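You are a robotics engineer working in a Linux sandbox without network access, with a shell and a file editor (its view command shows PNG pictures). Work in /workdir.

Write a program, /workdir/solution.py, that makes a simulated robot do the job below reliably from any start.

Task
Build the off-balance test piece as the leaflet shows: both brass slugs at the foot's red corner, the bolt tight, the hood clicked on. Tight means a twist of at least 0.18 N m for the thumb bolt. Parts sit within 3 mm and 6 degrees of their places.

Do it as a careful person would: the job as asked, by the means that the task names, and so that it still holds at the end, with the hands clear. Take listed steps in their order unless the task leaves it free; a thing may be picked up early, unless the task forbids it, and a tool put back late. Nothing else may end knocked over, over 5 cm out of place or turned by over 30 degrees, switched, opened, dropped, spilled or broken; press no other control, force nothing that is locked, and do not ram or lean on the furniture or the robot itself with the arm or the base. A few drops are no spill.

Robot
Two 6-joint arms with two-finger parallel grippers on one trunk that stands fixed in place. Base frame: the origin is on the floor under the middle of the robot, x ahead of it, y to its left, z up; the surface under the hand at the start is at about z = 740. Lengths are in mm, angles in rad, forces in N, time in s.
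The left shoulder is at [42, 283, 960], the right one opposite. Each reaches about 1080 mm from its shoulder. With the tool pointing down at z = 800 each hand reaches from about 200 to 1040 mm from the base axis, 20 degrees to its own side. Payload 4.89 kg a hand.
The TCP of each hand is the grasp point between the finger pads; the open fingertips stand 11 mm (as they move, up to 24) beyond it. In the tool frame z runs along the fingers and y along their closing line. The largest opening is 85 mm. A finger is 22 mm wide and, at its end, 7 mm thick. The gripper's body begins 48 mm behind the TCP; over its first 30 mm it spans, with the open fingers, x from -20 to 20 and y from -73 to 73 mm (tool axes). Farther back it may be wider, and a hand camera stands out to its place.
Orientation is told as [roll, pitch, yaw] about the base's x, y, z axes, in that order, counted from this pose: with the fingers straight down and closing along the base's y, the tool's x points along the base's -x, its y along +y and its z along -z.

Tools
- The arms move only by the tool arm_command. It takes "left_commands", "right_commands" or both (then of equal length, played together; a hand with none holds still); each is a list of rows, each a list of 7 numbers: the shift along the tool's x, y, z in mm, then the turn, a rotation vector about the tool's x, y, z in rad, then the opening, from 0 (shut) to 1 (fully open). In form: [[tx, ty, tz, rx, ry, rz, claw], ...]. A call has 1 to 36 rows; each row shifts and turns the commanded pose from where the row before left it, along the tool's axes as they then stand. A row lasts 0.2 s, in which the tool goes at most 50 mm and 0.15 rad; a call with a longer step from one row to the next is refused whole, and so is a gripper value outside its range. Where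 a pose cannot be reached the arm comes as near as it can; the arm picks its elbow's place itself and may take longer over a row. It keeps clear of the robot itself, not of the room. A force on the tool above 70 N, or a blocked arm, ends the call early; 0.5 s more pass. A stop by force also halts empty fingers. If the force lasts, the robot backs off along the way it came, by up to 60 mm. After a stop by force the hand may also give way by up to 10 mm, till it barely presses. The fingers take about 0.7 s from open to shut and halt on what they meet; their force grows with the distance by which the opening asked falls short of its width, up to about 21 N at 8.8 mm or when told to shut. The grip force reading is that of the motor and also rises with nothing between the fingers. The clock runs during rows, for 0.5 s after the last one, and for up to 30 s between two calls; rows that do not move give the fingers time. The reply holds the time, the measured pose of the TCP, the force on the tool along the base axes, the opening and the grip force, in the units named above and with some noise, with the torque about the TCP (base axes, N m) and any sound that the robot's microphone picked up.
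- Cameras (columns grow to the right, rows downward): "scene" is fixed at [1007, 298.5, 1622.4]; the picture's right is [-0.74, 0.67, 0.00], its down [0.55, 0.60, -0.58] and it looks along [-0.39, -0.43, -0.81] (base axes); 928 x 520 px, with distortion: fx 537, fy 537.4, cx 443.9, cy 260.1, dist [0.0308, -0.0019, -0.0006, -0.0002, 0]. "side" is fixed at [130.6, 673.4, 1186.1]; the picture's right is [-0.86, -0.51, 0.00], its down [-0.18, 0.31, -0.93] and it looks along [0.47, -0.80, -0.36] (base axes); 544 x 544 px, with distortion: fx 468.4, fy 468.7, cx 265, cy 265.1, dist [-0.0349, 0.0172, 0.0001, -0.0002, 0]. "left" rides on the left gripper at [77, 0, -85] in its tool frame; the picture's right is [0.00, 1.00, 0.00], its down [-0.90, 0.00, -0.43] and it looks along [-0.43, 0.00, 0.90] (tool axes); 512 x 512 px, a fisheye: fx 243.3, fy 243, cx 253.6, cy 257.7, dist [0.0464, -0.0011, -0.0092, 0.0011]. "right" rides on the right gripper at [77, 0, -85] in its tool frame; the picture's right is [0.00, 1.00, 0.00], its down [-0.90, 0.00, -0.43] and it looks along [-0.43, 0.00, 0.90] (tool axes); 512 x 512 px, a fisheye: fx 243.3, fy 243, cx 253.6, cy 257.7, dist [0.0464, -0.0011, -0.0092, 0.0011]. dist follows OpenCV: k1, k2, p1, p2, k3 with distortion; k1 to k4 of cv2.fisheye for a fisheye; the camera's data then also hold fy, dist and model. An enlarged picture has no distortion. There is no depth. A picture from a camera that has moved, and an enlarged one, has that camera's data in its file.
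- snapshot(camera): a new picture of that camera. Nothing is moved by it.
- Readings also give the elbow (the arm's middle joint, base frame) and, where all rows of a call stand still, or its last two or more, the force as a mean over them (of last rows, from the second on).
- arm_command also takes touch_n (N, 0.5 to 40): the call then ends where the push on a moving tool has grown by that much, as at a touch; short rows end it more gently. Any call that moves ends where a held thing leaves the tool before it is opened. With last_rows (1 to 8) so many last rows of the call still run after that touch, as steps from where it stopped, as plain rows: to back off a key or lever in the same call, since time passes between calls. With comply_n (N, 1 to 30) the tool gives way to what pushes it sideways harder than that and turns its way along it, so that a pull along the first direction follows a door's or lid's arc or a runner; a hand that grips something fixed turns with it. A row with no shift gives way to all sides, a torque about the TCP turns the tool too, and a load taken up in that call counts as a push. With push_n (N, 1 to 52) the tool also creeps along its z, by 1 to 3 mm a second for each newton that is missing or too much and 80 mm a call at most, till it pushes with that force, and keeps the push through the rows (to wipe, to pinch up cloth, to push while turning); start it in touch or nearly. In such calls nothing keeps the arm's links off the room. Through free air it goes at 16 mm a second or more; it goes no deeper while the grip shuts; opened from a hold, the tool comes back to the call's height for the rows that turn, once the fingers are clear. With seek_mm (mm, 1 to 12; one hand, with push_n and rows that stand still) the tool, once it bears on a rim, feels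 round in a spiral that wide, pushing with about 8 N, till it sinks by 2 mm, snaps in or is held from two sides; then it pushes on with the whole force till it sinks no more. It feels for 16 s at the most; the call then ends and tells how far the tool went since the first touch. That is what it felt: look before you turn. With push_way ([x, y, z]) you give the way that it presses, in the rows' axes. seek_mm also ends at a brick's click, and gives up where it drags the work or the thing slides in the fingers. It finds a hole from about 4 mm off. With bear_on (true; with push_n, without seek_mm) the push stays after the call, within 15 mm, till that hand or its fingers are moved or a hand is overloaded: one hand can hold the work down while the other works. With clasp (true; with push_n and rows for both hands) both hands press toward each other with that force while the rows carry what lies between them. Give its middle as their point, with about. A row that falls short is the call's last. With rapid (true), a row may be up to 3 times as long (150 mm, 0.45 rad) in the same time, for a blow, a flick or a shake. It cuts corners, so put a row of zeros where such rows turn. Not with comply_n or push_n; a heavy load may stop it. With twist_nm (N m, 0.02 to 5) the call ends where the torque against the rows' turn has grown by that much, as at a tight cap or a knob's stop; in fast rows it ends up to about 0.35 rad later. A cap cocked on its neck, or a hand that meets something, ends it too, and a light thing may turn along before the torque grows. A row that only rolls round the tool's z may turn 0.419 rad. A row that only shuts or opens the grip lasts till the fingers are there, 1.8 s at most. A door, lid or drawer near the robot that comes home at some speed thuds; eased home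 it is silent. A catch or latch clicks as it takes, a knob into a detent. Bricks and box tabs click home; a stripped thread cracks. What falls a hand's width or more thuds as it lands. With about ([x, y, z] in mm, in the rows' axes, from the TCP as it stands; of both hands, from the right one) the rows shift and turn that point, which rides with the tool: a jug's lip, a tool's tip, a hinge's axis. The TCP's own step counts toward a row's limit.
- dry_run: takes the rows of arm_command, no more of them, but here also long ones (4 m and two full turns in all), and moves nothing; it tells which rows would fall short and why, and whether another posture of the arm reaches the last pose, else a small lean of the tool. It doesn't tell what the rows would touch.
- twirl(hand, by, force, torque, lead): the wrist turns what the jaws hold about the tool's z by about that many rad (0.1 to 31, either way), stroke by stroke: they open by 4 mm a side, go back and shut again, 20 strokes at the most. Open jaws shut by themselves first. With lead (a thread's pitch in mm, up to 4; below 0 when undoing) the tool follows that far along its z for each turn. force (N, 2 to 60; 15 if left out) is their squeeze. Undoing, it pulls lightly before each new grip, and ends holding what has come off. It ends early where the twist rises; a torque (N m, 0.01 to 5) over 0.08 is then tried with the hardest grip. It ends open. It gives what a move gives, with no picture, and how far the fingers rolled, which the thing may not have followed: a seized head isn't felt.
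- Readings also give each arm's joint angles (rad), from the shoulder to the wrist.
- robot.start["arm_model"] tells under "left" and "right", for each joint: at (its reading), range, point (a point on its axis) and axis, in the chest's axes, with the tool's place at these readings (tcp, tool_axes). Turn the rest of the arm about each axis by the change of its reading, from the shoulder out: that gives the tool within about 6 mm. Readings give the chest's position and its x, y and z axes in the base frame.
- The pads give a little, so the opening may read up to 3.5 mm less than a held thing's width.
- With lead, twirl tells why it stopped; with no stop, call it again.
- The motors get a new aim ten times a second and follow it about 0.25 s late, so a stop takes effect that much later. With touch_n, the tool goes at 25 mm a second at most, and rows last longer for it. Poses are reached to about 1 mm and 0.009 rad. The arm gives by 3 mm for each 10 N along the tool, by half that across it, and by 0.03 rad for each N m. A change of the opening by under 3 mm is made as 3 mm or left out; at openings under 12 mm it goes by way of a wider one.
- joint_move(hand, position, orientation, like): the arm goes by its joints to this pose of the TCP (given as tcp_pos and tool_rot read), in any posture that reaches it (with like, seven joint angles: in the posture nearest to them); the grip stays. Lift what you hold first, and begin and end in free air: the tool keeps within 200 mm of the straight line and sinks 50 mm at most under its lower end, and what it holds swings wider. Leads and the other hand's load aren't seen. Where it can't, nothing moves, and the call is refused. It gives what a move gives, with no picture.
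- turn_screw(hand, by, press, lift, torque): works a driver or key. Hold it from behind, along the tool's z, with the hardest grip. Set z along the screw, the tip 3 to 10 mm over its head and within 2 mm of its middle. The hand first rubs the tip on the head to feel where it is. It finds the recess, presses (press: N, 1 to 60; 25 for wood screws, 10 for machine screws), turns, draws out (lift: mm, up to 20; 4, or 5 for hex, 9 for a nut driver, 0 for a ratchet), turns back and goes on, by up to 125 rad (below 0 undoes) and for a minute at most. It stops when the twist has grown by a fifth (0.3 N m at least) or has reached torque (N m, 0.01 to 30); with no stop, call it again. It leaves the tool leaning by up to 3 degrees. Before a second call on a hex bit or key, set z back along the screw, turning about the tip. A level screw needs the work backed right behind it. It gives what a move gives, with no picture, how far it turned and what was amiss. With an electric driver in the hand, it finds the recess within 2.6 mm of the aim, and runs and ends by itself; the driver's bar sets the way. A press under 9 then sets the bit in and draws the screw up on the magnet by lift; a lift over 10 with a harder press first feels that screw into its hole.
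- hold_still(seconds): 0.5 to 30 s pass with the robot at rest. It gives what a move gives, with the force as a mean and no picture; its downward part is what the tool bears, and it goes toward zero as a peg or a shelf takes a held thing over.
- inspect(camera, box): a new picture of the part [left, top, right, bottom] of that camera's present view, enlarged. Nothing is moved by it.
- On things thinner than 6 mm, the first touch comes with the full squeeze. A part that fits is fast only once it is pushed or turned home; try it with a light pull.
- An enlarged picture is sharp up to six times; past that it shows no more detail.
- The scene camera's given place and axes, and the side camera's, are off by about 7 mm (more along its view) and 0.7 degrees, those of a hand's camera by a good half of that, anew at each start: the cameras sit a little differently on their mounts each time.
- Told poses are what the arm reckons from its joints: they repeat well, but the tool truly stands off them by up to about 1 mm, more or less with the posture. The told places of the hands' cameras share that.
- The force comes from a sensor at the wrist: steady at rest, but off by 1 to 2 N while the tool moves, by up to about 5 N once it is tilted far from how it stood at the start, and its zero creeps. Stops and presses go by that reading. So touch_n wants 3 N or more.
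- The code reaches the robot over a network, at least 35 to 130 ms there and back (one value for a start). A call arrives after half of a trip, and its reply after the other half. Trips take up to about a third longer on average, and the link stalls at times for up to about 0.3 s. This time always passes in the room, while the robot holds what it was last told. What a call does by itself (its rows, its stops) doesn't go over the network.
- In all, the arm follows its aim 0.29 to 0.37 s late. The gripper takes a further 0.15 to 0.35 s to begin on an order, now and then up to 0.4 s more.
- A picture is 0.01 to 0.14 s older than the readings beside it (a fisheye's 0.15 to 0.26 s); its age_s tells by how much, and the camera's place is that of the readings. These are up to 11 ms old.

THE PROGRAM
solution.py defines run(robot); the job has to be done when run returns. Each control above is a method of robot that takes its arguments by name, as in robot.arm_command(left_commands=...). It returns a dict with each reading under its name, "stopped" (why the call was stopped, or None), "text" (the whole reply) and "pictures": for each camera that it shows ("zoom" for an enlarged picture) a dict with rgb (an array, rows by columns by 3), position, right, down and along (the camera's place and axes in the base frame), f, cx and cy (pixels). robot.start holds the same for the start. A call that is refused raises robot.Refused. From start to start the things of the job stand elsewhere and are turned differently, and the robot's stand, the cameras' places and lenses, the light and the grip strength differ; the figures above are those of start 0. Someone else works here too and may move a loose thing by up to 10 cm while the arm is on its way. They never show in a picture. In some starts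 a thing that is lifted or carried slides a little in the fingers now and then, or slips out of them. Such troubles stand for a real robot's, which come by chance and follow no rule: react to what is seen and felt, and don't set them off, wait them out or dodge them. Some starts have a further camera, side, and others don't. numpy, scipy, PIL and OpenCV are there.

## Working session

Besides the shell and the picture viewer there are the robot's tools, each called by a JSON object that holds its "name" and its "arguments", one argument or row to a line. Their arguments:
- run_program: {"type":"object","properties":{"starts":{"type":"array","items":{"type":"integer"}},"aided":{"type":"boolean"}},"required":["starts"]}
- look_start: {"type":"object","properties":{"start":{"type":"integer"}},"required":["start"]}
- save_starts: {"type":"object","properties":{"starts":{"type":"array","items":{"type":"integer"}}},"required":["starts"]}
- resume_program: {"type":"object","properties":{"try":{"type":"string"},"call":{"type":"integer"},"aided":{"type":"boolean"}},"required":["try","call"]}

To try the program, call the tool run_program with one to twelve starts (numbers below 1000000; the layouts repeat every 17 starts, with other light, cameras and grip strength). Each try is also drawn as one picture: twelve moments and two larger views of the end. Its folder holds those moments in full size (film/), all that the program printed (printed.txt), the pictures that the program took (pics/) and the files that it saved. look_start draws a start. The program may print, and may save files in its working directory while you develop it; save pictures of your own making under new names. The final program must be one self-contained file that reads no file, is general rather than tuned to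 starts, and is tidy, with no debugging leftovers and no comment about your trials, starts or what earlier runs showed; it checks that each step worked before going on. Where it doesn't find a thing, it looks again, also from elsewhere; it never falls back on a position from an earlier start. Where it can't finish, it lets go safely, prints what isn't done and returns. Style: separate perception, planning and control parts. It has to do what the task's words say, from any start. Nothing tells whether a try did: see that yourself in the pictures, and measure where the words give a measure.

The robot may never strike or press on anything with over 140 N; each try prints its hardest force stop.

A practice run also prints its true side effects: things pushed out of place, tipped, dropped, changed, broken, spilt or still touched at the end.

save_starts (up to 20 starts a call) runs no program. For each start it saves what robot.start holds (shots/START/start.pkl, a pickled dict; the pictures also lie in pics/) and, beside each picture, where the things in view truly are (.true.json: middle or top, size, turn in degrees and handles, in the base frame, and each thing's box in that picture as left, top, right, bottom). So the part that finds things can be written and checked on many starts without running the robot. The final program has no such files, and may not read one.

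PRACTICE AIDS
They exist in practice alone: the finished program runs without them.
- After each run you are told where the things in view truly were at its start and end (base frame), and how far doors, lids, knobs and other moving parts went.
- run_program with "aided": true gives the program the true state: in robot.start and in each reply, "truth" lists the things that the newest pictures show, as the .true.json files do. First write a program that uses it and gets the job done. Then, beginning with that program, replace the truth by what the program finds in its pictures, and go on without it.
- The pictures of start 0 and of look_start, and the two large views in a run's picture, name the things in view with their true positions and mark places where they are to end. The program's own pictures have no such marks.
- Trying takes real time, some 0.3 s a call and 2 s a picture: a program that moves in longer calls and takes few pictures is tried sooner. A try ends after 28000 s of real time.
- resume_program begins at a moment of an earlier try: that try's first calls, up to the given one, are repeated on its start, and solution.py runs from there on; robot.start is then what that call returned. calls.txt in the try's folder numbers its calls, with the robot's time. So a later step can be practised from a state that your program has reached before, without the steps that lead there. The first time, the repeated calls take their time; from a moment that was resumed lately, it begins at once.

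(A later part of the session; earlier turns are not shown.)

```bash
cd /workdir && cat src/00_head* src/10_geometry* src/20_models*
```

```text
"""Builds the off-balance test piece.

Perception  fits edge models of the parts to the hand cameras' pictures and keeps a map of the bench.
Planning    chooses hand, grasp and path from that map, with a regrasp on the table where one is needed.
Control     moves the arms, feels the parts home and tightens the bolt.
The job     takes the leaflet's steps in their order and checks each one before the next.

Lengths are in mm and angles in rad. Poses are 4 x 4 matrices in the base frame.
"""
from contextlib import suppress
from dataclasses import dataclass, field
from functools import lru_cache

import cv2
import numpy as np
from numpy.linalg import inv, norm
from scipy.ndimage import maximum_filter1d
from scipy.spatial import ConvexHull
from scipy.spatial.transform import Rotation


# ======================================================================================================================
# Geometry
# ======================================================================================================================

DEG = np.pi / 180
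TABLE = 740.0


def pose(at=(0, 0, 0), turn=(0, 0, 0)):
    """A pose from a place and a rotation vector."""
    result = np.eye(4)
    result[:3, :3] = cv2.Rodrigues(np.array(turn, float))[0]
    result[:3, 3] = at
    return result


def shift(x=0.0, y=0.0, z=0.0):
    return pose((x, y, z))


def spin(angle):
    return pose(turn=(0, 0, angle))


def lean(angle):
    return pose(turn=(0, angle, 0))


def moved_to(frame, at):
    result = frame.copy()
    result[:3, 3] = at
    return result


def apply(frame, points):
    return np.asarray(points, float) @ frame[:3, :3].T + frame[:3, 3]


def turn_of(frame):
    return Rotation.from_matrix(frame[:3, :3]).as_rotvec()


def tilt_of(tools):
    """How far tools lean from pointing straight down."""
    return np.arccos(np.clip(-tools[..., 2, 2], -1, 1))


def wrap(angle):
    return (angle + np.pi) % (2 * np.pi) - np.pi


def circle(radius, count, start=0.0):
    angles = start + np.arange(count) * 2 * np.pi / count
    return radius * np.c_[np.cos(angles), np.sin(angles)]


def grid(*axes):
    return np.stack(np.meshgrid(*axes, indexing='ij'), -1).reshape(-1, len(axes))


@dataclass(eq=False)
class Solid:
    """A convex body, given by its corners and by its faces as rows of outward normal and offset."""
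    corners: np.ndarray
    faces: np.ndarray

    @classmethod
    def around(cls, corners):
        corners = np.array(corners, float)
        return cls(corners, np.unique(ConvexHull(corners).equations.round(6), axis=0))

    def placed(self, frame):
        return Solid(apply(frame, self.corners), self.faces @ inv(frame))

    def distance(self, points):
        """How far points lie outside; never more than they truly do."""
        return (points @ self.faces[:, :3].T + self.faces[:, 3]).max(-1)

    def hides(self, eye, points, rind=1.2):
        """Whether the sight lines from the eye to the points pass through more than the body's rind."""
        near = self.faces[:, :3] @ eye + self.faces[:, 3] + rind
        far = points @ self.faces[:, :3].T + self.faces[:, 3] + rind
        crossing = near / np.where(near == far, 1e-9, near - far)
        enter = np.where(near > 0, np.where(far < 0, crossing, 2), 0).max(1)
        leave = np.where((near <= 0) & (far > 0), crossing, 1).min(1)
        return enter < leave


def box(xs, ys, zs):
    return Solid.around(grid(xs, ys, zs))


def prism(sides, apothem, bottom, top):
    ring = circle(apothem / np.cos(np.pi / sides), sides)
    return Solid.around([(x, y, z) for x, y in ring for z in (bottom, top)])


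# ======================================================================================================================
# Models of the parts and of the hand
# ======================================================================================================================

SEEN, EDGE, GREY, PALE, WHITE, DARK, RED, ORANGE, WOOD, GOLD, YELLOW, GREEN, BLUE = (1 << bit for bit in range(13))
UP, DOWN = (0, 0, 1), (0, 0, -1)
FOOT_LEVEL = TABLE + 6
POCKETS = circle(15.3, 3)
RACK_HOLES = grid((-25, 25), (-50, 0, 50))
ARROW = ((0, 28), (6, 19.1), (2.2, 19.1), (2.2, 10), (-2.2, 10), (-2.2, 19.1), (-6, 19.1))
HOOD_MARKER = ('......', '......', '.####.', '..###.', '..#.#.', '......')


def line(start, end, normal_a, normal_b, pitch=3.5):
    """Edge samples as rows of point, tangent and the normals of the two faces that meet there."""
    start, run = np.array(start, float), np.subtract(end, start)
    count = max(1, round(norm(run) / pitch))
    return [np.r_[start + run * (k + 0.5) / count, run / norm(run), normal_a, normal_b] for k in range(count)]


def lathe(outline, hexagonal=False, at=(0, 0)):
    """The outer edges of an outline (radius, z), walked with the material on its left, swept round the z axis."""
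    outline = np.array(outline, float)
    runs = np.diff(outline, axis=0)
    normals = np.c_[runs[:, 1], -runs[:, 0]] / norm(runs, axis=1)[:, None]

    def around(radius, z, angle):
        return np.array([radius * np.cos(angle), radius * np.sin(angle), z])

    def corner(index, angle):
        return around(outline[index, 0] / np.cos(30 * DEG), outline[index, 1], angle)

    rows = []
    for i in range(1, len(outline) - 1):
        if normals[i - 1] @ runs[i] > 1e-6:
            continue
        for a in np.arange(0, 360, 60 if hexagonal else 360 / max(12, round(2.5 * outline[i, 0]))) * DEG:
            if hexagonal:
                faces = around(*normals[i - 1], a + 30 * DEG), around(*normals[i], a + 30 * DEG)
                rows += line(corner(i, a), corner(i, a + 60 * DEG), *faces)
            else:
                faces = around(*normals[i - 1], a), around(*normals[i], a)
                rows.append(np.r_[around(*outline[i], a) + (*at, 0), around(1, 0, a + 90 * DEG), *faces])
    for i in np.flatnonzero(runs[:, 1] > 2.5) if hexagonal else ():
        for a in np.arange(0, 360, 60) * DEG:
            rows += line(corner(i, a), corner(i + 1, a), around(1, 0, a - 30 * DEG), around(1, 0, a + 30 * DEG))
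    return rows


def block(radius, bottom, top, chamfer=1.0):
    """The outline of a block with chamfered rims."""
    side = [(radius, bottom + chamfer), (radius, top - chamfer)]
    if chamfer:
        side = [(radius - chamfer, bottom)] + side + [(radius - chamfer, top)]
    return [(0, bottom)] + side + [(0, top)]


def flanks(radius, bottom, top):
    """The two side lines of a cylinder that is seen from its x side."""
    return [row for y in (-radius, radius) for row in line((0, y, bottom), (0, y, top), (1, 0, 0), (1, 0, 0), 2)]


def streaks(radius, bottom, top):
    """Lines along a cylinder that is seen from its x side."""
    return [row for c, s in circle(1, 9)[[-1, 0, 1]]
            for row in line((radius * c, radius * s, bottom), (radius * c, radius * s, top), (c, s, 0), (c, s, 0), 4)]


def holes(places, radius, z, face=1):
    """Countersunk holes in a face that looks up (1) or down (-1)."""
    outline = [(radius + 2, z), (radius + 1, z), (radius, z - face), (radius, z - 2 * face)]
    return [row for at in places for row in lathe(outline[::face], at=at)]


def drawn(corners, normal):
    """A polygon on a face."""
    return [row for a, b in zip(corners, corners[1:] + corners[:1]) for row in line(a, b, normal, normal)]


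def oblong(half_x, half_y, z):
    return drawn([(half_x, half_y, z), (-half_x, half_y, z), (-half_x, -half_y, z), (half_x, -half_y, z)], UP)


def hex_drawn(apothem, corners):
    """A polygon on all six sides, with corners at places (across, z) of each."""
    return [row for c, s in circle(1, 6, 30 * DEG) for row in drawn(
        [(apothem * c - across * s, apothem * s + across * c, z) for across, z in corners], (c, s, 0))]


def spots(places, z, colour, normal=UP):
    """Colour samples as rows of point, normal and the colours allowed there."""
    return [(x, y, z, *normal, colour) for x, y in places]


def hex_spots(apothem, places, colour):
    """Colour samples on all six sides, at places (across, z) of each."""
    return [(apothem * c - across * s, apothem * s + across * c, z, c, s, 0, colour)
            for c, s in circle(1, 6, 30 * DEG) for across, z in places]


def round_spots(radius, heights, colour, angles=(-0.6, 0, 0.6)):
    return [(radius * np.cos(a), radius * np.sin(a), z, np.cos(a), np.sin(a), 0, colour)
            for a in angles for z in heights]


def end_spots(places, height, colour):
    return spots(places, height, colour) + spots(places, 0, colour, DOWN)


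@dataclass(eq=False)
class Shape:
    """A kind of thing. Its frame has the origin in the middle of its underside and a corner along x."""
    name: str
    edges: np.ndarray
    skin: np.ndarray
    solids: list
    folds: int                  # how often it looks the same in one turn about z; 0 if it is round
    clue: tuple                 # (z, colour, mm): this colour shows within that distance of the axis at z
    marks: np.ndarray = ()      # colour samples that tell its ends and corners apart
    sheen: np.ndarray = ()      # lines that the streaks of light on bare metal follow
    sockets: tuple = ()         # (x, y, z of the floor) of the holes that a slug can stand in
    tilts: tuple = (0,)         # the tilts, in degrees, in which it usually rests
    odd_tilts: tuple = ()       # those in which it may rest after a fall
    holds: tuple = ()           # (z, width) of the places where the pads can take it, the best first
    reversible: bool = False
    count: int = 1

    def __post_init__(self):
        shuffle = np.random.default_rng(0).permutation
        self.edges, self.skin = shuffle(np.float32(self.edges)), shuffle(np.float32(self.skin))
        self.marks, self.sheen = np.float32(self.marks).reshape(-1, 7), np.float32(self.sheen).reshape(-1, 12)
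        self.corners = np.vstack([solid.corners for solid in self.solids])
        self.height = self.corners[:, 2].max()
        self.middle = np.array([0, 0, self.height / 2])
        self.flip = shift(z=self.height) @ lean(np.pi)
        self.size = norm(self.corners - self.middle, axis=1).max()


def slug(name, colour, end_colour, clue, **more):
    return Shape(
        name, lathe(block(7, 0, 32)) + flanks(7, 1, 31),
        round_spots(7, (6, 13, 20, 27), colour) + end_spots(circle(3.5, 5), 32, end_colour),
        [prism(12, 7, 0, 32)], 0, (16, *clue), tilts=(0, 90), odd_tilts=(75, 55, 35), holds=[(23.5, 14)],
        reversible=True, count=2, **more)


def hex_part(name, apothem, height, held_at, edges, skin, folds, clue, **more):
    more.setdefault('solids', [prism(6, apothem, 0, height)])
    return Shape(name, edges, skin, folds=folds, clue=clue, odd_tilts=(180, 90, 15, 165),
                 holds=[(held_at, 2 * apothem)], **more)


RIM = np.vstack([circle(19, 3, 60 * DEG), circle(21, 6, 30 * DEG), circle(24, 3, 60 * DEG)])
BORE = [(0, 0)]

BRASS = slug('brass slug', GOLD, GOLD | YELLOW, (GOLD, 4))
ALUMINIUM = slug('aluminium slug', GREY | WOOD | DARK, GREY, (EDGE, 8), sheen=streaks(7, 8, 24))
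PLASTIC = slug('green slug', GREEN, GREEN, (GREEN, 4))
FOOT = Shape(
    'foot',
    lathe([(28, 8)] + block(28, 0, 12, 0)[2:], True) + lathe([(25.1, 12)] + block(25.1, 0, 32)[3:], True)
    + holes(POCKETS, 7.3, 32) + holes(BORE, 3.35, 32),
    spots(RIM, 32, DARK) + hex_spots(25.1, [(0, 22)], DARK),
    [prism(6, 28, 0, 12), prism(6, 25.1, 12, 32)], 1, (32, DARK, 3),
    marks=spots([(25, 0)], 32, RED) + [(28, y, z, 0.866, y / 3.4, 0, RED) for y in (-1.7, 1.7) for z in (18, 26)],
    sockets=[(x, y, 14) for x, y in POCKETS])
CARRIER = hex_part(
    'carrier', 25.1, 36.6, 20,
    lathe(block(25.1, 0, 36.6), True) + holes(POCKETS, 7.3, 36.6) + holes(BORE, 3.35, 36.6)
    + holes(POCKETS, 7.3, 0, -1) + holes(BORE, 3.35, 0, -1) + hex_drawn(25.4, ARROW),
    end_spots(RIM, 36.6, BLUE) + hex_spots(25.1, grid((-10, 10), (9, 27)), BLUE), 3, (18, BLUE, 8),
    marks=hex_spots(25.4, grid((-3.6, 3.6), (20.8,)), PALE) + hex_spots(25.4, grid((-3.8, 3.8), (15.8,)), BLUE),
    sockets=[(x, y, 18.6) for x, y in POCKETS])
KEEPER = hex_part(
    'keeper', 25.1, 18.75, 9,
    lathe(block(25.1, 0, 18.75), True) + holes(POCKETS, 4, 18.75) + holes(BORE, 3.35, 18.75)
    + holes(POCKETS, 7.3, 0, -1) + holes(BORE, 3.35, 0, -1),
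    end_spots(RIM, 18.75, WHITE) + hex_spots(25.1, [(0, 9)], WHITE), 3, (9, WHITE, 12))
SLEEVE = hex_part(
    'sleeve', 28, 82.6, 62,
    lathe([(25.4, 1), (25.4, 0)] + block(28, 0, 82.6, 0.6)[1:-1] + [(25.4, 82.6), (25.4, 81.6)], True),
    end_spots(circle(26.6, 6, 30 * DEG), 82.6, YELLOW) + hex_spots(28, grid((-8, 8), (15, 41, 68)), YELLOW),
    6, (41, YELLOW, 28), reversible=True)
END_PLATE = hex_part(
    'end plate', 28, 20.8, 11.5,
    lathe(block(25.1, 0, 20.8)[:3] + block(28, 6.2, 14.2, 0)[:-1] + block(25.1, 0, 20.8)[3:], True)
    + holes(BORE, 3.35, 20.8) + holes(BORE, 3.35, 0, -1) + lathe([(12, 20.8), (11, 20.8), (10, 20.8)]),
    end_spots(RIM, 20.8, DARK) + hex_spots(28, [(0, 10)], DARK), 6, (10, DARK, 14),
    marks=spots(circle(8, 6), 20.8, GOLD | YELLOW) + spots(circle(8, 6), 0, DARK, DOWN),
    solids=[prism(6, 25.1, 0, 20.8), prism(6, 28, 6.2, 14.2)])
HOOD = hex_part(
    'hood', 28, 27, 13.5,
    lathe([(25.4, 1), (25.4, 0), (28, 0)] + block(28, 0, 27)[3:], True) + oblong(13.3, 13.3, 27),
    spots(circle(23, 12), 27, WHITE) + spots(circle(10, 4), 0, PALE, DOWN) + hex_spots(28, [(0, 13)], WHITE),
    1, (13, WHITE, 14),
    marks=[(4.43 * (column - 2.5), 4.43 * (2.5 - row), 27, *UP, PALE if HOOD_MARKER[row][column] == '#' else DARK)
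           for row in range(1, 5) for column in range(1, 5)])
BOLT = Shape(
    'bolt',
    lathe([(0, 0), (3, 0), (3, 1)]) + flanks(3, 1, 83) + lathe(block(7, 83, 88, 0)[:3]) + flanks(7, 83, 88)
    + lathe(block(13, 88, 98, 0)) + flanks(13, 88, 98),
    round_spots(13, (91, 95), ORANGE) + spots(circle(7, 6), 98, ORANGE),
    [prism(8, 3, 0, 83), prism(12, 7, 83, 88), prism(16, 13, 88, 98)], 0, (93, ORANGE, 3),
    marks=round_spots(13, (91, 95), ORANGE, (-1.15, -1, 1, 1.15)),
    tilts=(83.5,), odd_tilts=(0, 180, 70, 55, 98, 112), holds=[(92.5, 26), (55, 6), (30, 6)])
NEST = Shape(
    'nest', oblong(57.25, 47.5, 6) + lathe([(40, 6)] + block(40, 0, 14, 0)[2:]),
    spots(grid((-48, 48), (-20, 20)), 6, GREY), [box((-57.3, 57.3), (-47.5, 47.5), (0, 6)), prism(16, 40, 6, 14)],
    2, (38, DARK, 3))
RACK = Shape(
    'rack', oblong(45, 75, 12) + [row for at in RACK_HOLES for row in lathe([(9, 12), (7.8, 12), (7, 12)], at=at)],
    spots(grid((-40, -10, 10, 40), (-68, -25, 25, 68)), 12, WOOD), [box((-45, 45), (-75, 75), (0, 12))],
    2, (12, WOOD, 3), sockets=[(x, y, 5) for x, y in RACK_HOLES])
STAND = Shape(
    'bolt stand', oblong(18, 32, 4) + lathe([(11, 4)] + block(11, 0, 45)[3:]) + holes(BORE, 3.4, 45),
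    spots(circle(7.5, 6), 45, GREY), [box((-18, 18), (-32, 32), (0, 4)), prism(12, 11, 4, 45)], 2, (45, DARK, 3),
    marks=spots(BORE, 45, DARK))

PARTS = (SLEEVE, CARRIER, HOOD, KEEPER, END_PLATE, BOLT, BRASS, PLASTIC, ALUMINIUM)

POINTING_DOWN = lean(np.pi)
FULLY_OPEN = 85.0
CAMERA = shift(77, 0, -85) @ lean(-25.63 * DEG) @ spin(90 * DEG)


def finger_length(opening):
    """How far the fingertips stand beyond the TCP."""
    return np.interp(opening, (0, 14, 26, 50, 56, 70, 85), (23.6, 24.2, 23.8, 20.9, 19.6, 16, 10.5))


@lru_cache(maxsize=None)
def finger_boxes(opening):
    """Extents (x, y, z) of the pads, fingers and knuckles, in the tool's frame."""
    tip, inner = finger_length(opening), opening / 2
    one = [((-11, 11), (inner, inner + 8), (tip - 18, tip)),
           ((-11, 11), (inner, inner + 15), (tip - 42, tip - 18)),
           ((-20, 20), (inner + 2, inner + 32), (-48, tip - 42))]
    return one + [(xs, (-outer, -inner), zs) for xs, (inner, outer), zs in one]


def finger_solids(opening):
    return [box(*extents) for extents in finger_boxes(round(opening))]


@lru_cache(maxsize=None)
def hand_points(opening):
    """Points that fill the fingers, the gripper's body, the camera and the wrist, in the tool's frame."""
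    body = [((-20, 20), (-73, 73), (-78, -48)), ((40, 110), (-30, 30), (-135, -72))]
    points = [[(x, y, z) for x, y in circle(45, 18) for z in range(-80, -240, -16)]]
    for xs, ys, zs in finger_boxes(opening) + body:
        pitch = 4 if zs[1] > 8 else 12
        points.append(grid(*[np.linspace(low, high, 2 + int((high - low) / pitch)) for low, high in (xs, ys, zs)]))
    return np.float32(np.vstack(points))
```

```bash
cd /workdir && sed -n 1,330p src/30_perception*
```

```text
# ======================================================================================================================
# Perception
# ======================================================================================================================

RESTING = (20, 20, 0.05, 0.001, 0.001, 0.3)     # how far a fit may go along and about the axes of its frame
SEATED = (3, 3, 5, 0.05, 0.05, 0.3)
UNSURE = (10, 10, 5, 0.2, 0.2, 0.3)
CLOSE = (1.5, 1, 0.6, 0.4, 0.25, 0.25)          # how far from a good guess edges are looked for, round by round
FINE = 256                                      # steps to a grey level in blurred pictures


@dataclass
class Mount:
    """What a hand's readings have to be corrected by: the camera's seat, and the arm's offset over the table."""
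    seat: np.ndarray = field(default_factory=pose)
    offset: np.ndarray = field(default_factory=lambda: np.zeros(3))


def colour_map(image, scale):
    """The colours that each pixel may count as, judged against the table round it. The scale is in pixels per mm."""
    small = cv2.resize(image, (64, 64), interpolation=cv2.INTER_AREA)
    tinge, brightness = np.ptp(small, axis=2) / (small.max(2) + 1), small.mean(2)
    plain = (tinge <= max(0.25, np.percentile(tinge, 20))) & (brightness > 0.5 * np.percentile(brightness, 70))
    grey = np.median(small[plain] if plain.any() else small.reshape(-1, 3), axis=0) + 1
    light = np.uint8(np.where(plain, 100 * (small / grey).mean(2), 100).clip(40, 250))
    light = cv2.medianBlur(np.pad(light, 32, 'reflect'), min(63, int(9 * scale) * 2 + 1))[32:-32, 32:-32]
    hue, tint, value = cv2.split(cv2.cvtColor(image / grey, cv2.COLOR_RGB2HSV))
    value = value / cv2.resize(np.float32(light) / 100, value.shape[::-1])

    def hued(low, high, least):
        return ((hue - low) % 360 < high - low) & (tint > least) & (tint * value > 0.08)

    tests = {SEEN: True, GREY: (tint < 0.22) & (value > 0.5), PALE: (tint < 0.4) & (value > 0.62),
             WHITE: (tint < 0.3) & (value > 1.1), DARK: (value < 0.68) & (tint * value < 0.14),
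             RED: hued(-15, 11, 0.35), ORANGE: hued(9, 27, 0.55), WOOD: hued(22, 46, 0.2) & (tint < 0.6),
             GOLD: hued(28, 52, 0.55), YELLOW: hued(46, 66, np.where(value > 1.7, 0.15, 0.45)),
             GREEN: hued(90, 165, 0.2), BLUE: hued(195, 240, 0.3)}
    return sum(colour * passed for colour, passed in tests.items()).astype(np.uint16)


def edge_map(image, scale):
    """Near each crisp edge, a vector of length up to 1 with twice the angle of the edge's normal."""
    shrink = min(1.0, 1.4 / scale)
    small = cv2.GaussianBlur(cv2.resize(image, None, fx=shrink, fy=shrink, interpolation=cv2.INTER_AREA), (0, 0), 0.7)
    dx, dy = (cv2.Sobel(small, -1, *order, scale=1 / 8) for order in ((1, 0), (0, 1)))
    xx, yy, xy = (dx * dx).mean(2), (dy * dy).mean(2), (dx * dy).mean(2)
    steep, angle = np.sqrt(xx + yy), np.arctan2(2 * xy, xx - yy)
    rows, columns = np.float32(np.indices(steep.shape))

    def beside(step):
        return [cv2.remap(steep, columns + k * np.cos(angle / 2), rows + k * np.sin(angle / 2), cv2.INTER_LINEAR)
                for k in (-step, step)]

    crisp = np.maximum(steep - np.mean(beside(2.5), axis=0), 0) ** 2 * (steep >= np.max(beside(1), axis=0))
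    strength = crisp / (crisp + 1.2)
    vectors = cv2.GaussianBlur(np.dstack([np.cos(angle), np.sin(angle)]) * strength[..., None], (0, 0), 1.2) * 3.2
    return cv2.split(cv2.resize(vectors / np.maximum(norm(vectors, axis=2, keepdims=True), 1), image.shape[1::-1]))


def grain_map(image, scale):
    """Like the edge map, but for any shading, however soft."""
    soft = cv2.GaussianBlur(image, (0, 0), 0.8 * scale)
    dx, dy = (cv2.Sobel(soft, -1, *order, scale=scale / 8) for order in ((1, 0), (0, 1)))
    xx, yy, xy = (cv2.GaussianBlur(product.mean(2), (0, 0), scale) for product in (dx * dx, dy * dy, dx * dy))
    return (xx - yy) / (xx + yy + 1.5), 2 * xy / (xx + yy + 1.5)


class View:
    """An enlarged picture of a hand's camera. Its subject is about `depth` away."""

    def __init__(self, picture, mount, opening, depth):
        axes = np.array([picture['right'], picture['down'], picture['along']]).T
        self.told = pose(picture['position'], Rotation.from_matrix(axes).as_rotvec())
        self.mount, self.focal = mount, float(picture['f'])
        self.centre = np.float32([picture['cx'], picture['cy']])
        self.fingers = [solid.placed(self.told @ inv(CAMERA)) for solid in finger_solids(opening)]
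        image, self.scale = np.float32(picture['rgb']), self.focal / depth
        self.sharp, self.soft = (np.uint16(cv2.GaussianBlur(image, (0, 0), blur) * FINE)
                                 for blur in (0.9, max(0.9, 0.4 * self.scale)))
        self.slopes, self.grain = edge_map(image, self.scale), grain_map(image, self.scale)
        self.colours = colour_map(cv2.GaussianBlur(image, (0, 0), 0.5 * self.scale), self.scale)
        self.colours[np.hypot(*self.slopes) > 0.6] |= EDGE
        self.colours[[0, -1]] = self.colours[:, [0, -1]] = 0
        self.mask_fingers()

    def mask_fingers(self):
        self.colours[self.outline([solid.placed(shift(*self.mount.offset)) for solid in self.fingers], 3)] = 0

    @property
    def frame(self):
        return shift(*self.mount.offset) @ self.told @ self.mount.seat

    @property
    def eye(self):
        return self.frame[:3, 3]

    def project(self, points):
        """The columns and rows at which points are seen."""
        into = inv(self.frame)
        x, y, z = np.float32(into[:3, :3] @ points.T + into[:3, 3:])
        return self.focal * np.array([x, y]) / np.maximum(z, 1) + self.centre[:, None]

    def pixel(self, columns, rows):
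        """Flat indices of the nearest pixels; what is out of the picture falls on its border, which is not SEEN."""
        height, width = self.colours.shape
        return (np.clip(rows + 0.5, 0, height - 1).astype(np.int32) * width
                + np.clip(columns + 0.5, 0, width - 1).astype(np.int32))

    def shows(self, points):
        return self.colours.take(self.pixel(*self.project(points))) > 0

    def outline(self, solids, margin):
        """The pixels that solids cover, with a margin."""
        mask = np.zeros(self.colours.shape, np.uint8)
        for solid in solids:
            corners = np.int32(self.project(solid.corners).T.clip(-9000, 9000).copy())
            cv2.fillConvexPoly(mask, cv2.convexHull(corners), 1)
        return cv2.dilate(mask, np.ones((2 * margin + 1,) * 2)) > 0

    def bare_table(self):
        """The pixels of the largest stretch of plain grey."""
        plain = (self.colours & GREY > 0) & (cv2.dilate(self.colours & EDGE, np.ones((3, 3))) == 0)
        _, labels, stats, _ = cv2.connectedComponentsWithStats(np.uint8(plain), None, 4)
        return labels == 1 + stats[1:, cv2.CC_STAT_AREA].argmax() if len(stats) > 1 else labels > 0

    def in_camera(self, shape, poses):
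        """Poses in the camera's frame, round shapes spun with their x to the eye, and the eye in their frames."""
        local = np.float32(inv(self.frame) @ poses)
        eyes = -np.einsum('nji,nj->ni', local[:, :3, :3], local[:, :3, 3])
        if shape.folds == 0:
            off_axis = np.hypot(eyes[:, :1], eyes[:, 1:2]) + 1e-6
            cos, sin = (eyes[:, :2] / off_axis).T[..., None]
            x, y = local[:, :, 0], local[:, :, 1]
            local[:, :, 0], local[:, :, 1] = cos * x + sin * y, cos * y - sin * x
            eyes[:, :1], eyes[:, 1] = off_axis, 0
        return local, eyes

    def unhidden(self, shape, local, points, others):
        """Which points of a shape, posed in the camera's frame, are hidden neither by it nor by others."""
        placed = self.frame @ local
        points, eye = apply(placed, points), self.eye
        solids = [solid.placed(placed) for solid in shape.solids] + self.fingers + list(others)
        return ~np.any([solid.hides(eye, points) for solid in solids], axis=0)

    def rate(self, shape, poses, samples=None, others=None):
        """For each pose: how well its edges, sheen, skin and marks agree with the picture, and how much each tells."""
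        local, eyes = self.in_camera(shape, poses)
        axes = np.ascontiguousarray(local[:, :3].transpose(1, 2, 0))

        def look_up(rows, normals, least):
            x, y, z = rows[:, :3] @ axes[:, :3] + axes[:, 3:]
            z = np.maximum(z, 1)
            x, y = x / z, y / z
            index = self.pixel(self.focal * x + self.centre[0], self.focal * y + self.centre[1])
            colours = self.colours.take(index)
            front = np.any([n @ eyes.T - (n * rows[:, :3]).sum(1)[:, None] > least * z for n in normals], axis=0)
            shown = front & (colours > 0)
            if others is not None:
                shown &= self.unhidden(shape, local[0], rows[:, :3], others)[:, None]
            return x, y, index, colours, front, shown

        verdicts = []
        for rows, least, (cos, sin) in ((shape.edges[:samples], 0, self.slopes), (shape.sheen, 0.35, self.grain)):
            x, y, index, _, front, shown = look_up(rows, (rows[:, 6:9], rows[:, 9:]), least)
            tx, ty, tz = rows[:, 3:6] @ axes[:, :3]
            tx, ty = tx - x * tz, ty - y * tz
            length = np.sqrt(tx * tx + ty * ty) + 1e-6
            along = ((ty * ty - tx * tx) * cos.take(index) - 2 * tx * ty * sin.take(index)) / length
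            verdicts.append(((along * shown).sum(0), (length * shown).sum(0), (length * front).sum(0)))
        for rows, least in ((shape.skin[:samples and samples // 2], 0.25), (shape.marks[:samples and 0], 0.12)):
            *_, colours, front, shown = look_up(rows, (rows[:, 3:6],), least)
            wanted = np.uint16(rows[:, 6:])
            if (wanted == WHITE).any():     # white only looks white where the light falls on it from above
                wanted = np.where((wanted == WHITE) & (rows[:, 3:6] @ poses[:, 2, :3].T < 0.7), PALE, wanted)
            verdicts.append((((colours & wanted > 0) & shown).sum(0), shown.sum(0), front.sum(0)))
        hits, shown, front = np.float32(verdicts).transpose(1, 0, 2)
        return hits / (shown + 1e-6), (shown / (front + 1e-6)) ** 2

    def visible_edges(self, shape, placed, others):
        """Points and tangents of the edges that the camera sees, in its frame."""
        (local,), (eye,) = self.in_camera(shape, placed[None])
        edges = shape.edges
        sight = eye - edges[:, :3]
        front = np.maximum((edges[:, 6:9] * sight).sum(1), (edges[:, 9:] * sight).sum(1)) > 0.02 * norm(eye)
        edges = edges[front & self.unhidden(shape, local, edges[:, :3], others)]
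        return apply(local, edges[:, :3]), edges[:, 3:6] @ local[:3, :3].T

    def match(self, shape, placed, others, reach):
        """Visible edge points in the camera's frame, the image normals there, how many pixels along these the nearest
        clear edges lie (within about `reach` mm), and the width of that search in pixels."""
        points, tangents = self.visible_edges(shape, placed, others)
        flat = points[:, :2] / points[:, 2:]
        pixels, runs = self.focal * flat + self.centre, tangents[:, :2] - flat * tangents[:, 2:]
        inside = (pixels > 4) & (pixels < np.array(self.colours.shape[::-1]) - 5)
        keep = inside.all(1) & (norm(runs, axis=1) > 0.25)
        if keep.sum() < 8:
            return None
        points, pixels, runs = points[keep], pixels[keep], runs[keep] / norm(runs[keep], axis=1)[:, None]
        normals = np.c_[-runs[:, 1], runs[:, 0]]
        scale = self.focal / np.median(points[:, 2])
        window = max(1.2, reach * scale)
        image, step = (self.soft, max(0.5, scale / 4)) if reach > 1 else (self.sharp, 0.5)
        offsets = step * np.arange(-int(2 * window / step) - 3, int(2 * window / step) + 4)
        across = pixels[:, None] + offsets[:, None] * normals[:, None]
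        profiles = np.mean([cv2.remap(image, np.float32(across + k * scale * runs[:, None]), None, cv2.INTER_LINEAR,
                                      borderMode=cv2.BORDER_REPLICATE) for k in (-0.4, -0.2, 0, 0.2, 0.4)], axis=0)
        steep = norm(profiles[:, 2:] - profiles[:, :-2], axis=2) / FINE
        before, here, after = steep[:, :-2], steep[:, 1:-1], steep[:, 2:]
        appeal = np.sqrt(here) * np.exp(-0.5 * (offsets[2:-2] / window) ** 2)
        appeal[(here <= before) | (here < after) | (here < 1.5)] = 0
        found = np.flatnonzero(appeal.max(1) > 0)
        peak = appeal[found].argmax(1)
        before, here, after = before[found, peak], here[found, peak], after[found, peak]
        misses = offsets[2:-2][peak] + 0.5 * step * (before - after) / (before - 2 * here + after)
        return points[found], normals[found], misses, window

    def leverage(self, points, normals, frame):
        """How far points (in the camera's frame) move along image normals as they shift and turn in a frame."""
        pull = np.c_[normals, -(normals * points[:, :2]).sum(1) / points[:, 2]] * self.focal / points[:, 2:]
        into = inv(frame) @ self.frame
        pull = pull @ into[:3, :3].T
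        return np.c_[pull, np.cross(apply(into, points), pull)]


def best(found):
    """The pair of rating and pose with the highest rating."""
    return max(found, key=lambda pair: pair[0])


def rate(shape, poses, views, samples=None, others=None):
    """How well each pose agrees with all the pictures that show it, in outline, skin and marks, each from 0 to 1."""
    sums, weights = np.zeros((2, 4, len(poses)))
    middles = poses[:, :3, :3] @ shape.middle + poses[:, :3, 3]
    for view in views:
        shown = np.flatnonzero(view.shows(middles))
        for start in range(0, len(shown), 1500):
            some = shown[start:start + 1500]
            verdicts, trust = view.rate(shape, poses[some], samples, others)
            sums[:, some] += verdicts * trust
            weights[:, some] += trust
    standing = abs(poses[:, 2, 2]) > 0.9
    sums[1, standing] = weights[1, standing] = 0      # the light from above leaves no streaks on upright sides
    doubt = np.array([[0.05 * min(len(views), 6)], [0.2], [0.05], [0.05]])
    edges, sheen, skin, marks = (sums + doubt * [[0], [0.8], [0.5], [1]]) / (weights + doubt)
    return np.array([edges * np.maximum(3 * sheen - 1.4, 0), skin, marks])


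def score(shape, poses, views, samples=None, others=None):
    edges, skin, marks = rate(shape, poses, views, samples, others)
    return edges * skin * (0.5 + 0.5 * marks)


def close_score(shape, placed, views, others):
    """The score for pictures from close by, where edges tell much and the hand's shadow spoils the colours."""
    edges, skin, marks = rate(shape, placed[None], views, others=others)[:, 0]
    return edges * min(1.0, 2.5 * skin) * (0.5 + 0.5 * marks)


def solve(rows, misses, windows, gone, leeway):
    """A robust least-squares step, held back by the leeway of each unknown, of which `gone` is already used."""
    stiffness = np.diag(1 / np.square(leeway))
    step = np.zeros(len(leeway))
    for _ in range(4):
        weights = 1 / (1 + (2.5 * (misses - rows @ step) / windows) ** 2) / (3 + windows) ** 2
        weighted = rows.T * weights
        step = np.linalg.solve(weighted @ rows + stiffness, weighted @ misses - stiffness @ gone)
    return step


def fit(shape, guess, views, others=(), leeway=RESTING, frame=None, reaches=(2.5, 1.5, 1, 0.6, 0.4, 0.25)):
    """The pose near a guess whose edges lie best on those in the pictures."""
    frame = pose(apply(guess, shape.middle)) if frame is None else frame
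    views = [view for view in views if view.shows(apply(guess, shape.corners)).any()]
    placed, gone = guess, np.zeros(6)
    for reach in reaches:
        rows = [np.zeros((0, 8))]
        for view in views:
            if found := view.match(shape, placed, others, reach):
                points, normals, misses, window = found
                rows.append(np.c_[view.leverage(points, normals, frame), misses, np.full(len(misses), window)])
        rows = np.vstack(rows)
        step = solve(rows[:, :6], rows[:, 6], rows[:, 7], gone, leeway)
        placed, gone = frame @ pose(step[:3], step[3:]) @ inv(frame) @ placed, gone + step
    return placed


class Relief:
    """Heights on a grid over the bench."""
    CORNER, CELL, SHAPE = np.array([100.0, -900.0]), 2.0, (600, 900)

    def __init__(self, heights=TABLE):
        self.heights = np.zeros(self.SHAPE, np.float32) + np.float32(heights)

    @classmethod
    def places(cls, mask):
        return np.argwhere(mask) * cls.CELL + cls.CORNER

    def add(self, things, with_sockets=False):
        for thing in things:
            for solid in thing.solids:
                cover = cv2.fillConvexPoly(np.zeros(self.SHAPE, np.uint8), cv2.convexHull(self.cells(solid.corners)), 1)
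                np.maximum(self.heights, solid.corners[:, 2].max(), out=self.heights, where=cover > 0)
            for socket in thing.shape.sockets if with_sockets else ():
                floor = apply(thing.pose, socket)
                cv2.circle(self.heights, self.cells(floor).tolist(), 5, floor[2], -1)
        return self

    def cells(self, points):
        """(column, row) of the cells under points."""
        cells = (points[..., 1::-1] - self.CORNER[::-1]) / self.CELL
        return np.int32(cells.round().clip(0, np.array(self.SHAPE[::-1]) - 1))

    def under(self, points):
        cells = self.cells(points)
        return self.heights[cells[..., 1], cells[..., 0]]

    def grown(self, margin):
        rounds = 1 + int(margin / 16)
        disc = cv2.getStructuringElement(cv2.MORPH_ELLIPSE, (2 * round(margin / self.CELL / rounds) + 1,) * 2)
        return Relief(cv2.dilate(self.heights, disc, iterations=rounds))

    def settle(self, shape, turn, places):
        """Poses of a shape, turned as given, that rests on this relief with its clue over each of the places."""
        offset = turn[:3, 2] * shape.clue[0]
        corners = apply(turn, shape.corners) - (*offset[:2], 0)
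        corners = corners[corners[:, 2] < corners[:, 2].min() + (12 if turn[2, 2] ** 2 < 0.999 else 1)]
        poses = np.tile(turn, (len(places), 1, 1))
        poses[:, :2, 3] = places - offset[:2]
        poses[:, 2, 3] = (self.under(places[:, None] + 0.9 * corners[:, :2]) - corners[:, 2]).max(1)
```

```bash
cd /workdir && sed -n 330,620p src/30_perception*
```

```text
        poses[:, 2, 3] = (self.under(places[:, None] + 0.9 * corners[:, :2]) - corners[:, 2]).max(1)
        return poses


def patch(middle, radius, pitch=2.0):
    offsets = grid(*[np.arange(-(radius // pitch), radius // pitch + 1) * pitch] * 2)
    return offsets[norm(offsets, axis=1) <= radius] + middle[:2]


def attitudes(shape, tilt):
    """The ways that a shape with this tilt can be turned, close enough together for the edge map."""
    level, lying = tilt in (0, 180), tilt == 90
    arm = norm(apply(lean(tilt * DEG), shape.corners - (0, 0, shape.clue[0]))[:, :2], axis=1).max()
    if level:
        span = 0 if shape.folds == 0 else 180 if shape.folds == 2 else 60
    else:
        span = 180 if lying and shape.reversible else 360
    headings = np.linspace(0, span * DEG, max(1, round(span * DEG * arm / 4)), endpoint=False)
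    spins = (0,) if level or shape.folds == 0 else (30,) if lying else (0, 30)
    return [spin(heading) @ lean(tilt * DEG) @ spin(angle * DEG) for heading in headings for angle in spins]


def clued(shape, points, views):
    """Which points have the shape's telltale colour close by, in most of the pictures that show them."""
    _, colour, within = shape.clue
    votes = np.zeros(len(points))
    for view in views:
        verdicts = np.where(cv2.distanceTransform(np.uint8(view.colours & colour == 0), cv2.DIST_L2, 3)
                            <= within * view.scale, 1.1, -1.0) * (view.colours > 0)
        votes += verdicts.take(view.pixel(*view.project(points)))
    return votes > 0


def shortlist(shape, batches, views, count, apart=8):
    """The few poses, some way apart, that agree best with the pictures."""
    poses, ratings = np.zeros((0, 4, 4)), np.zeros(0)
    for batch in batches:
        poses, ratings = np.concatenate([poses, batch]), np.r_[ratings, score(shape, batch, views, 28)]
        keep = np.argsort(-ratings)[:3000]
        poses, ratings = poses[keep], ratings[keep]
    poses, chosen = poses[np.argsort(-score(shape, poses, views, 110))[:300]], []
    while len(poses) and len(chosen) < count:
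        chosen.append(poses[0])
        poses = poses[norm((poses - poses[0])[:, :3] @ np.r_[shape.middle, 1], axis=1) > apart]
    return chosen


def refine(shape, guess, views, others):
    """A guess fitted to the pictures, with its corners and ends told apart, and its score.

    It keeps its height and tilt, unless several pictures show that it leans on something."""
    def judge(placed):
        return score(shape, placed[None], views, others=others)[0]

    placed = fit(shape, guess, views, others)
    if shape.folds in (1, 3, 6):
        kept, flipped = (max((end @ spin(k * 60 * DEG) for k in range(6 // shape.folds)), key=judge)
                         for end in (placed, placed @ shape.flip))
        wrong_end = 180 in shape.odd_tilts and judge(flipped) > 1.05 * judge(kept)
        placed = fit(shape, flipped if wrong_end else kept, views, others)
    found = [(judge(placed), placed)]
    if len(views) > 1:
        leaning = fit(shape, placed, views, others, UNSURE)
        rise = (apply(leaning, shape.corners) - apply(placed, shape.corners))[:, 2]
        if rise.max() > 2.5 and apply(leaning, shape.corners)[:, 2].min() > TABLE - 2:
            found.append((judge(leaning) - 0.05, leaning))
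    return best(found)


def search(shape, views, places, tilts, floor, others=(), count=1):
    """The likeliest poses of a shape that rests on the floor over some of the places, as (score, pose), best first."""
    found = []
    for tilt in tilts:
        turns = attitudes(shape, tilt)
        height = turns[0][2, 2] * shape.clue[0] - apply(turns[0], shape.corners)[:, 2].min()
        likely = places[clued(shape, np.c_[places, floor.under(places) + height], views)]
        if len(likely):
            groups = np.array_split(turns, min(len(turns), 1 + len(turns) * len(likely) // 30000))
            batches = (np.concatenate([floor.settle(shape, turn, likely) for turn in group]) for group in groups)
            found += [refine(shape, guess, views, others) for guess in shortlist(shape, batches, views, count)]
    return sorted(found, key=lambda item: -item[0])


def pinpoint(shape, guess, views, others):
    """The close score and the pose of a part that the last picture shows near a guess.

    The earlier pictures help to tell which way round it is."""
    middle, last, found = pose(apply(guess, shape.middle)), views[-1:], []
    nudges = np.array([middle @ shift(x, y) @ spin(turn / shape.size) for x, y in patch(np.zeros(2), 9, 1.5)
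                       for turn in (0, -1.5, 1.5, -3, 3)]) @ inv(middle) @ guess
    for start in [fit(shape, guess, last, others, reaches=(4, 2.5))] + shortlist(shape, [nudges], last, 3, 2):
        placed = fit(shape, refine(shape, start, views, others)[1], last, others, reaches=CLOSE)
        found.append((close_score(shape, placed, last, others), placed))
    return best(found)


def spot_foot(view, places):
    """The score and the pose of the foot in its nest over one of the places, going by a single picture."""
    places = places[view.shows(np.c_[places, np.full(len(places), FOOT_LEVEL + FOOT.height)])]
    return (search(FOOT, [view], places, (0,), Relief(FOOT_LEVEL), count=2) + [(0.0, None)])[0]


def sightings_of(foot, views):
    """The views that show the foot near a pose, each with the pose that it seems to have there."""
    sightings = []
    for view in views:
        if view.shows(apply(foot, FOOT.corners)).all():
            rating, seeming = spot_foot(view, patch(foot[:3, 3], 26, 1.5))
            if rating > 0.35:
                turns = [seeming @ spin(k * 60 * DEG) for k in range(6)]
                sightings.append((view, max(turns, key=lambda turned: turned[:3, 0] @ foot[:3, 0])))
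    return sightings


def calibrate(foot, sightings):
    """Corrects the hands' mounts so that all sightings show the foot in one place, and returns that pose."""
    mounts = list({id(view.mount): view.mount for view, _ in sightings}.values())
    targets = [view.project(apply(seeming, FOOT.corners)) for view, seeming in sightings]
    leeway = np.r_[30, 30, 0.01, 1e-4, 1e-4, 0.3, np.tile([4, 4, 7, 0.012, 0.012, 0.012, 0.7, 0.7, 1.5], len(mounts))]
    gone = np.zeros(len(leeway))
    for reach in (None, None, None, 1.0, 0.6, 0.4, 0.25, 0.25):
        frame, rows = pose(foot[:3, 3]), []
        for (view, _), target in zip(sightings, targets):
            if reach:
                found = view.match(FOOT, foot, (), reach)
            else:
                corners = apply(foot, FOOT.corners)
                found = (np.tile(apply(inv(view.frame), corners), (2, 1)), np.repeat(np.eye(2), len(corners), axis=0),
                         (target - view.project(corners)).ravel(), 6 * view.scale + 20 * (not gone.any()))
            if found:
                points, normals, misses, window = found
                row, first = np.zeros((len(misses), len(leeway))), 6 + 9 * [id(m) for m in mounts].index(id(view.mount))
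                row[:, :6] = view.leverage(points, normals, frame)
                row[:, first:first + 6] = -view.leverage(points, normals, view.frame)
                row[:, first + 6:first + 9] = -row[:, :3]
                rows.append(np.c_[row, misses, np.full(len(misses), window)])
        rows = np.vstack(rows)
        step = solve(rows[:, :-2], rows[:, -2], rows[:, -1], gone, leeway)
        foot, gone = frame @ pose(step[:3], step[3:6]) @ inv(frame) @ foot, gone + step
        for mount, change in zip(mounts, step[6:].reshape(-1, 9)):
            mount.seat, mount.offset = mount.seat @ pose(change[:3], change[3:6]), mount.offset + change[6:]
    return foot


def measure_grasp(shape, tool, grasp, view):
    """The pose of a held part. It may have slid along the pads or turned about their closing line, and the bolt, whose
    head is short, may also be cocked toward one pad."""
    frame = tool @ shift(z=finger_length(grasp.width) - 6)
    held = inv(frame) @ tool @ inv(grasp.tool)
    slides = grid(np.arange(-8, 8.1), np.arange(-8, 20.1), np.arange(-24, 24.1, 2) * DEG)
    changes = np.tile(np.eye(4), (len(slides), 1, 1))
    changes[:, [0, 2], 3] = slides[:, :2]
    changes[:, :3, :3] = Rotation.from_rotvec(slides[:, 2:] * (0, 1, 0)).as_matrix()
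    found = []
    for cock in np.arange(-6, 6.1) * DEG if shape is BOLT else (0,):
        poses = frame @ changes @ pose(turn=cock * np.cross((0, 1, 0), held[:3, 2])) @ held
        edges = np.concatenate([view.rate(shape, some, 150)[0][0] for some in np.array_split(poses, 8)])
        ratings = edges - 0.06 * np.sqrt(abs(slides / (2, 10, 0.05)).sum(1) + abs(cock) / 0.05)
        found.append((ratings.max(), poses[ratings.argmax()]))
    return fit(shape, best(found)[1], [view], (), (0.8, 0.3, 1.5, 0.01, 0.03, 0.01), frame, CLOSE)


def widened(mask, margin):
    """A mask over the bench's grid, grown by a margin, or shrunk by a negative one."""
    if margin < 0:
        return ~widened(~mask, -margin)
    return cv2.distanceTransform(np.uint8(~mask), cv2.DIST_L2, 5) * Relief.CELL <= margin


@dataclass(eq=False)
class Thing:
    shape: Shape
    pose: np.ndarray
    loose: bool = True

    @property
    def solids(self):
        return [solid.placed(self.pose) for solid in self.shape.solids]

    @property
    def middle(self):
        return apply(self.pose, self.shape.middle)

    def overlaps(self, other):
        points = apply(self.pose, 0.6 * (np.vstack([self.shape.corners, self.shape.middle]) - self.shape.middle)
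                       + self.shape.middle)
        return any(solid.distance(points).min() < -2 for solid in other.solids)


class Bench:
    """What stands where: the known things, the bare table, and clutter, which is whatever else hides the table."""
    CONVINCING = 0.24

    def __init__(self):
        self.things, self.disproved = [], []
        self.bare = np.zeros(Relief.SHAPE, bool)
        self.clutter = Relief()

    def loose(self, shape):
        return [thing for thing in self.things if thing.loose and thing.shape is shape]

    def solids(self, without=None):
        return [solid for thing in self.things if thing is not without for solid in thing.solids]

    def floor(self):
        """What a loose thing can rest on."""
        return Relief().add([thing for thing in self.things if not thing.loose], with_sockets=True)

    def skyline(self, without=None):
        return Relief(self.clutter.heights).add([thing for thing in self.things if thing is not without])

    def ceiling(self, without=None):
        """What the hands travel over. It allows for loose things that have been moved since they were seen."""
        loose = Relief().add(thing for thing in self.things if thing.loose and thing is not without)
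        return Relief(np.maximum(self.skyline(without).grown(24).heights, loose.grown(100).heights) + 18)

    def missing(self, shape):
        return shape.count - sum(thing.shape is shape for thing in self.things)

    def disprove(self, thing):
        self.things.remove(thing)
        self.disproved.append(thing)

    def map_table(self, views):
        points = np.c_[Relief.places(np.ones(Relief.SHAPE)), np.full(self.bare.size, TABLE)]
        bare, hidden = np.zeros((2, self.bare.size), bool)
        for view in views:
            index = view.pixel(*view.project(points))
            bare |= view.bare_table().take(index)
            hidden |= view.colours.take(index) > 0
        self.bare = bare.reshape(Relief.SHAPE) | self.bare & ~hidden.reshape(Relief.SHAPE)

    def table_top(self):
        """The bare table together with the gaps that things on it leave."""
        return widened(widened(self.bare, 85), -97)

    def map_clutter(self):
        """Takes clutter to rise steeply from its rim, as the leaflet does, and to go on behind the table."""
        area = np.zeros(Relief.SHAPE, np.uint8)
        cv2.fillConvexPoly(area, cv2.convexHull(cv2.findNonZero(np.uint8(self.bare))), 1)
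        area = widened(np.maximum.accumulate(area, axis=0) > 0, -20)
        known = widened(Relief().add(self.things).heights > TABLE, 10)
        rest = area & ~known & ~widened(self.bare, 2)
        rest = widened(widened(rest, -11), 13)
        behind = np.minimum.accumulate(rest[::-1], axis=0)[::-1].cumsum(axis=0)
        inward = np.maximum(cv2.distanceTransform(np.uint8(rest), cv2.DIST_L2, 5), behind) * Relief.CELL
        self.clutter = Relief(TABLE + rest * np.minimum(20 + 2.2 * inward, 280))

    def add_missing(self, shape, views, area, tilts):
        missing = self.missing(shape)
        if missing <= 0:
            return
        places = Relief.places(area & (Relief().add(thing for thing in self.things if thing.loose).heights == TABLE))
        if shape.size > 60:
            places = places[(places % 4 == 0).all(1)]
        found = []
        for rating, placed in search(shape, views, places, tilts, self.floor(), self.solids(), missing + 4):
            thing = Thing(shape, placed, loose=shape in PARTS)
            doubts = (sum(old.shape is shape and norm(old.middle - thing.middle) < 12 for old in self.disproved)
                      + (sum(view.shows(thing.middle[None])[0] for view in views) < 2)
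                      + (0.15 < abs(placed[2, 2]) < 0.99))
            found.append((rating - 0.1 * doubts, thing))
        for rating, thing in sorted(found, key=lambda item: -item[0]):
            rivals = [other for other in self.things if other.loose or not other.shape.sockets or shape.folds]
            if missing and rating > self.CONVINCING and not any(thing.overlaps(other) for other in rivals):
                self.things.append(thing)
                missing -= 1

    def take_stock(self, views, fallen=()):
        """Checks the loose things that the pictures show, and looks for those that are missing."""
        self.map_table(views)
        for thing in [thing for thing in self.things if thing.loose]:
            showing = [view for view in views if view.shows(thing.middle[None])[0]]
            if showing:
                rating, thing.pose = refine(thing.shape, thing.pose, showing, self.solids(thing))
                if rating < self.CONVINCING:
                    self.things.remove(thing)
        area = self.table_top()
        for shape in (RACK, STAND):
            self.add_missing(shape, views, area, shape.tilts)
        for shape in PARTS:
            self.add_missing(shape, views, area, shape.tilts + shape.odd_tilts * (shape in fallen))
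        self.map_clutter()
```

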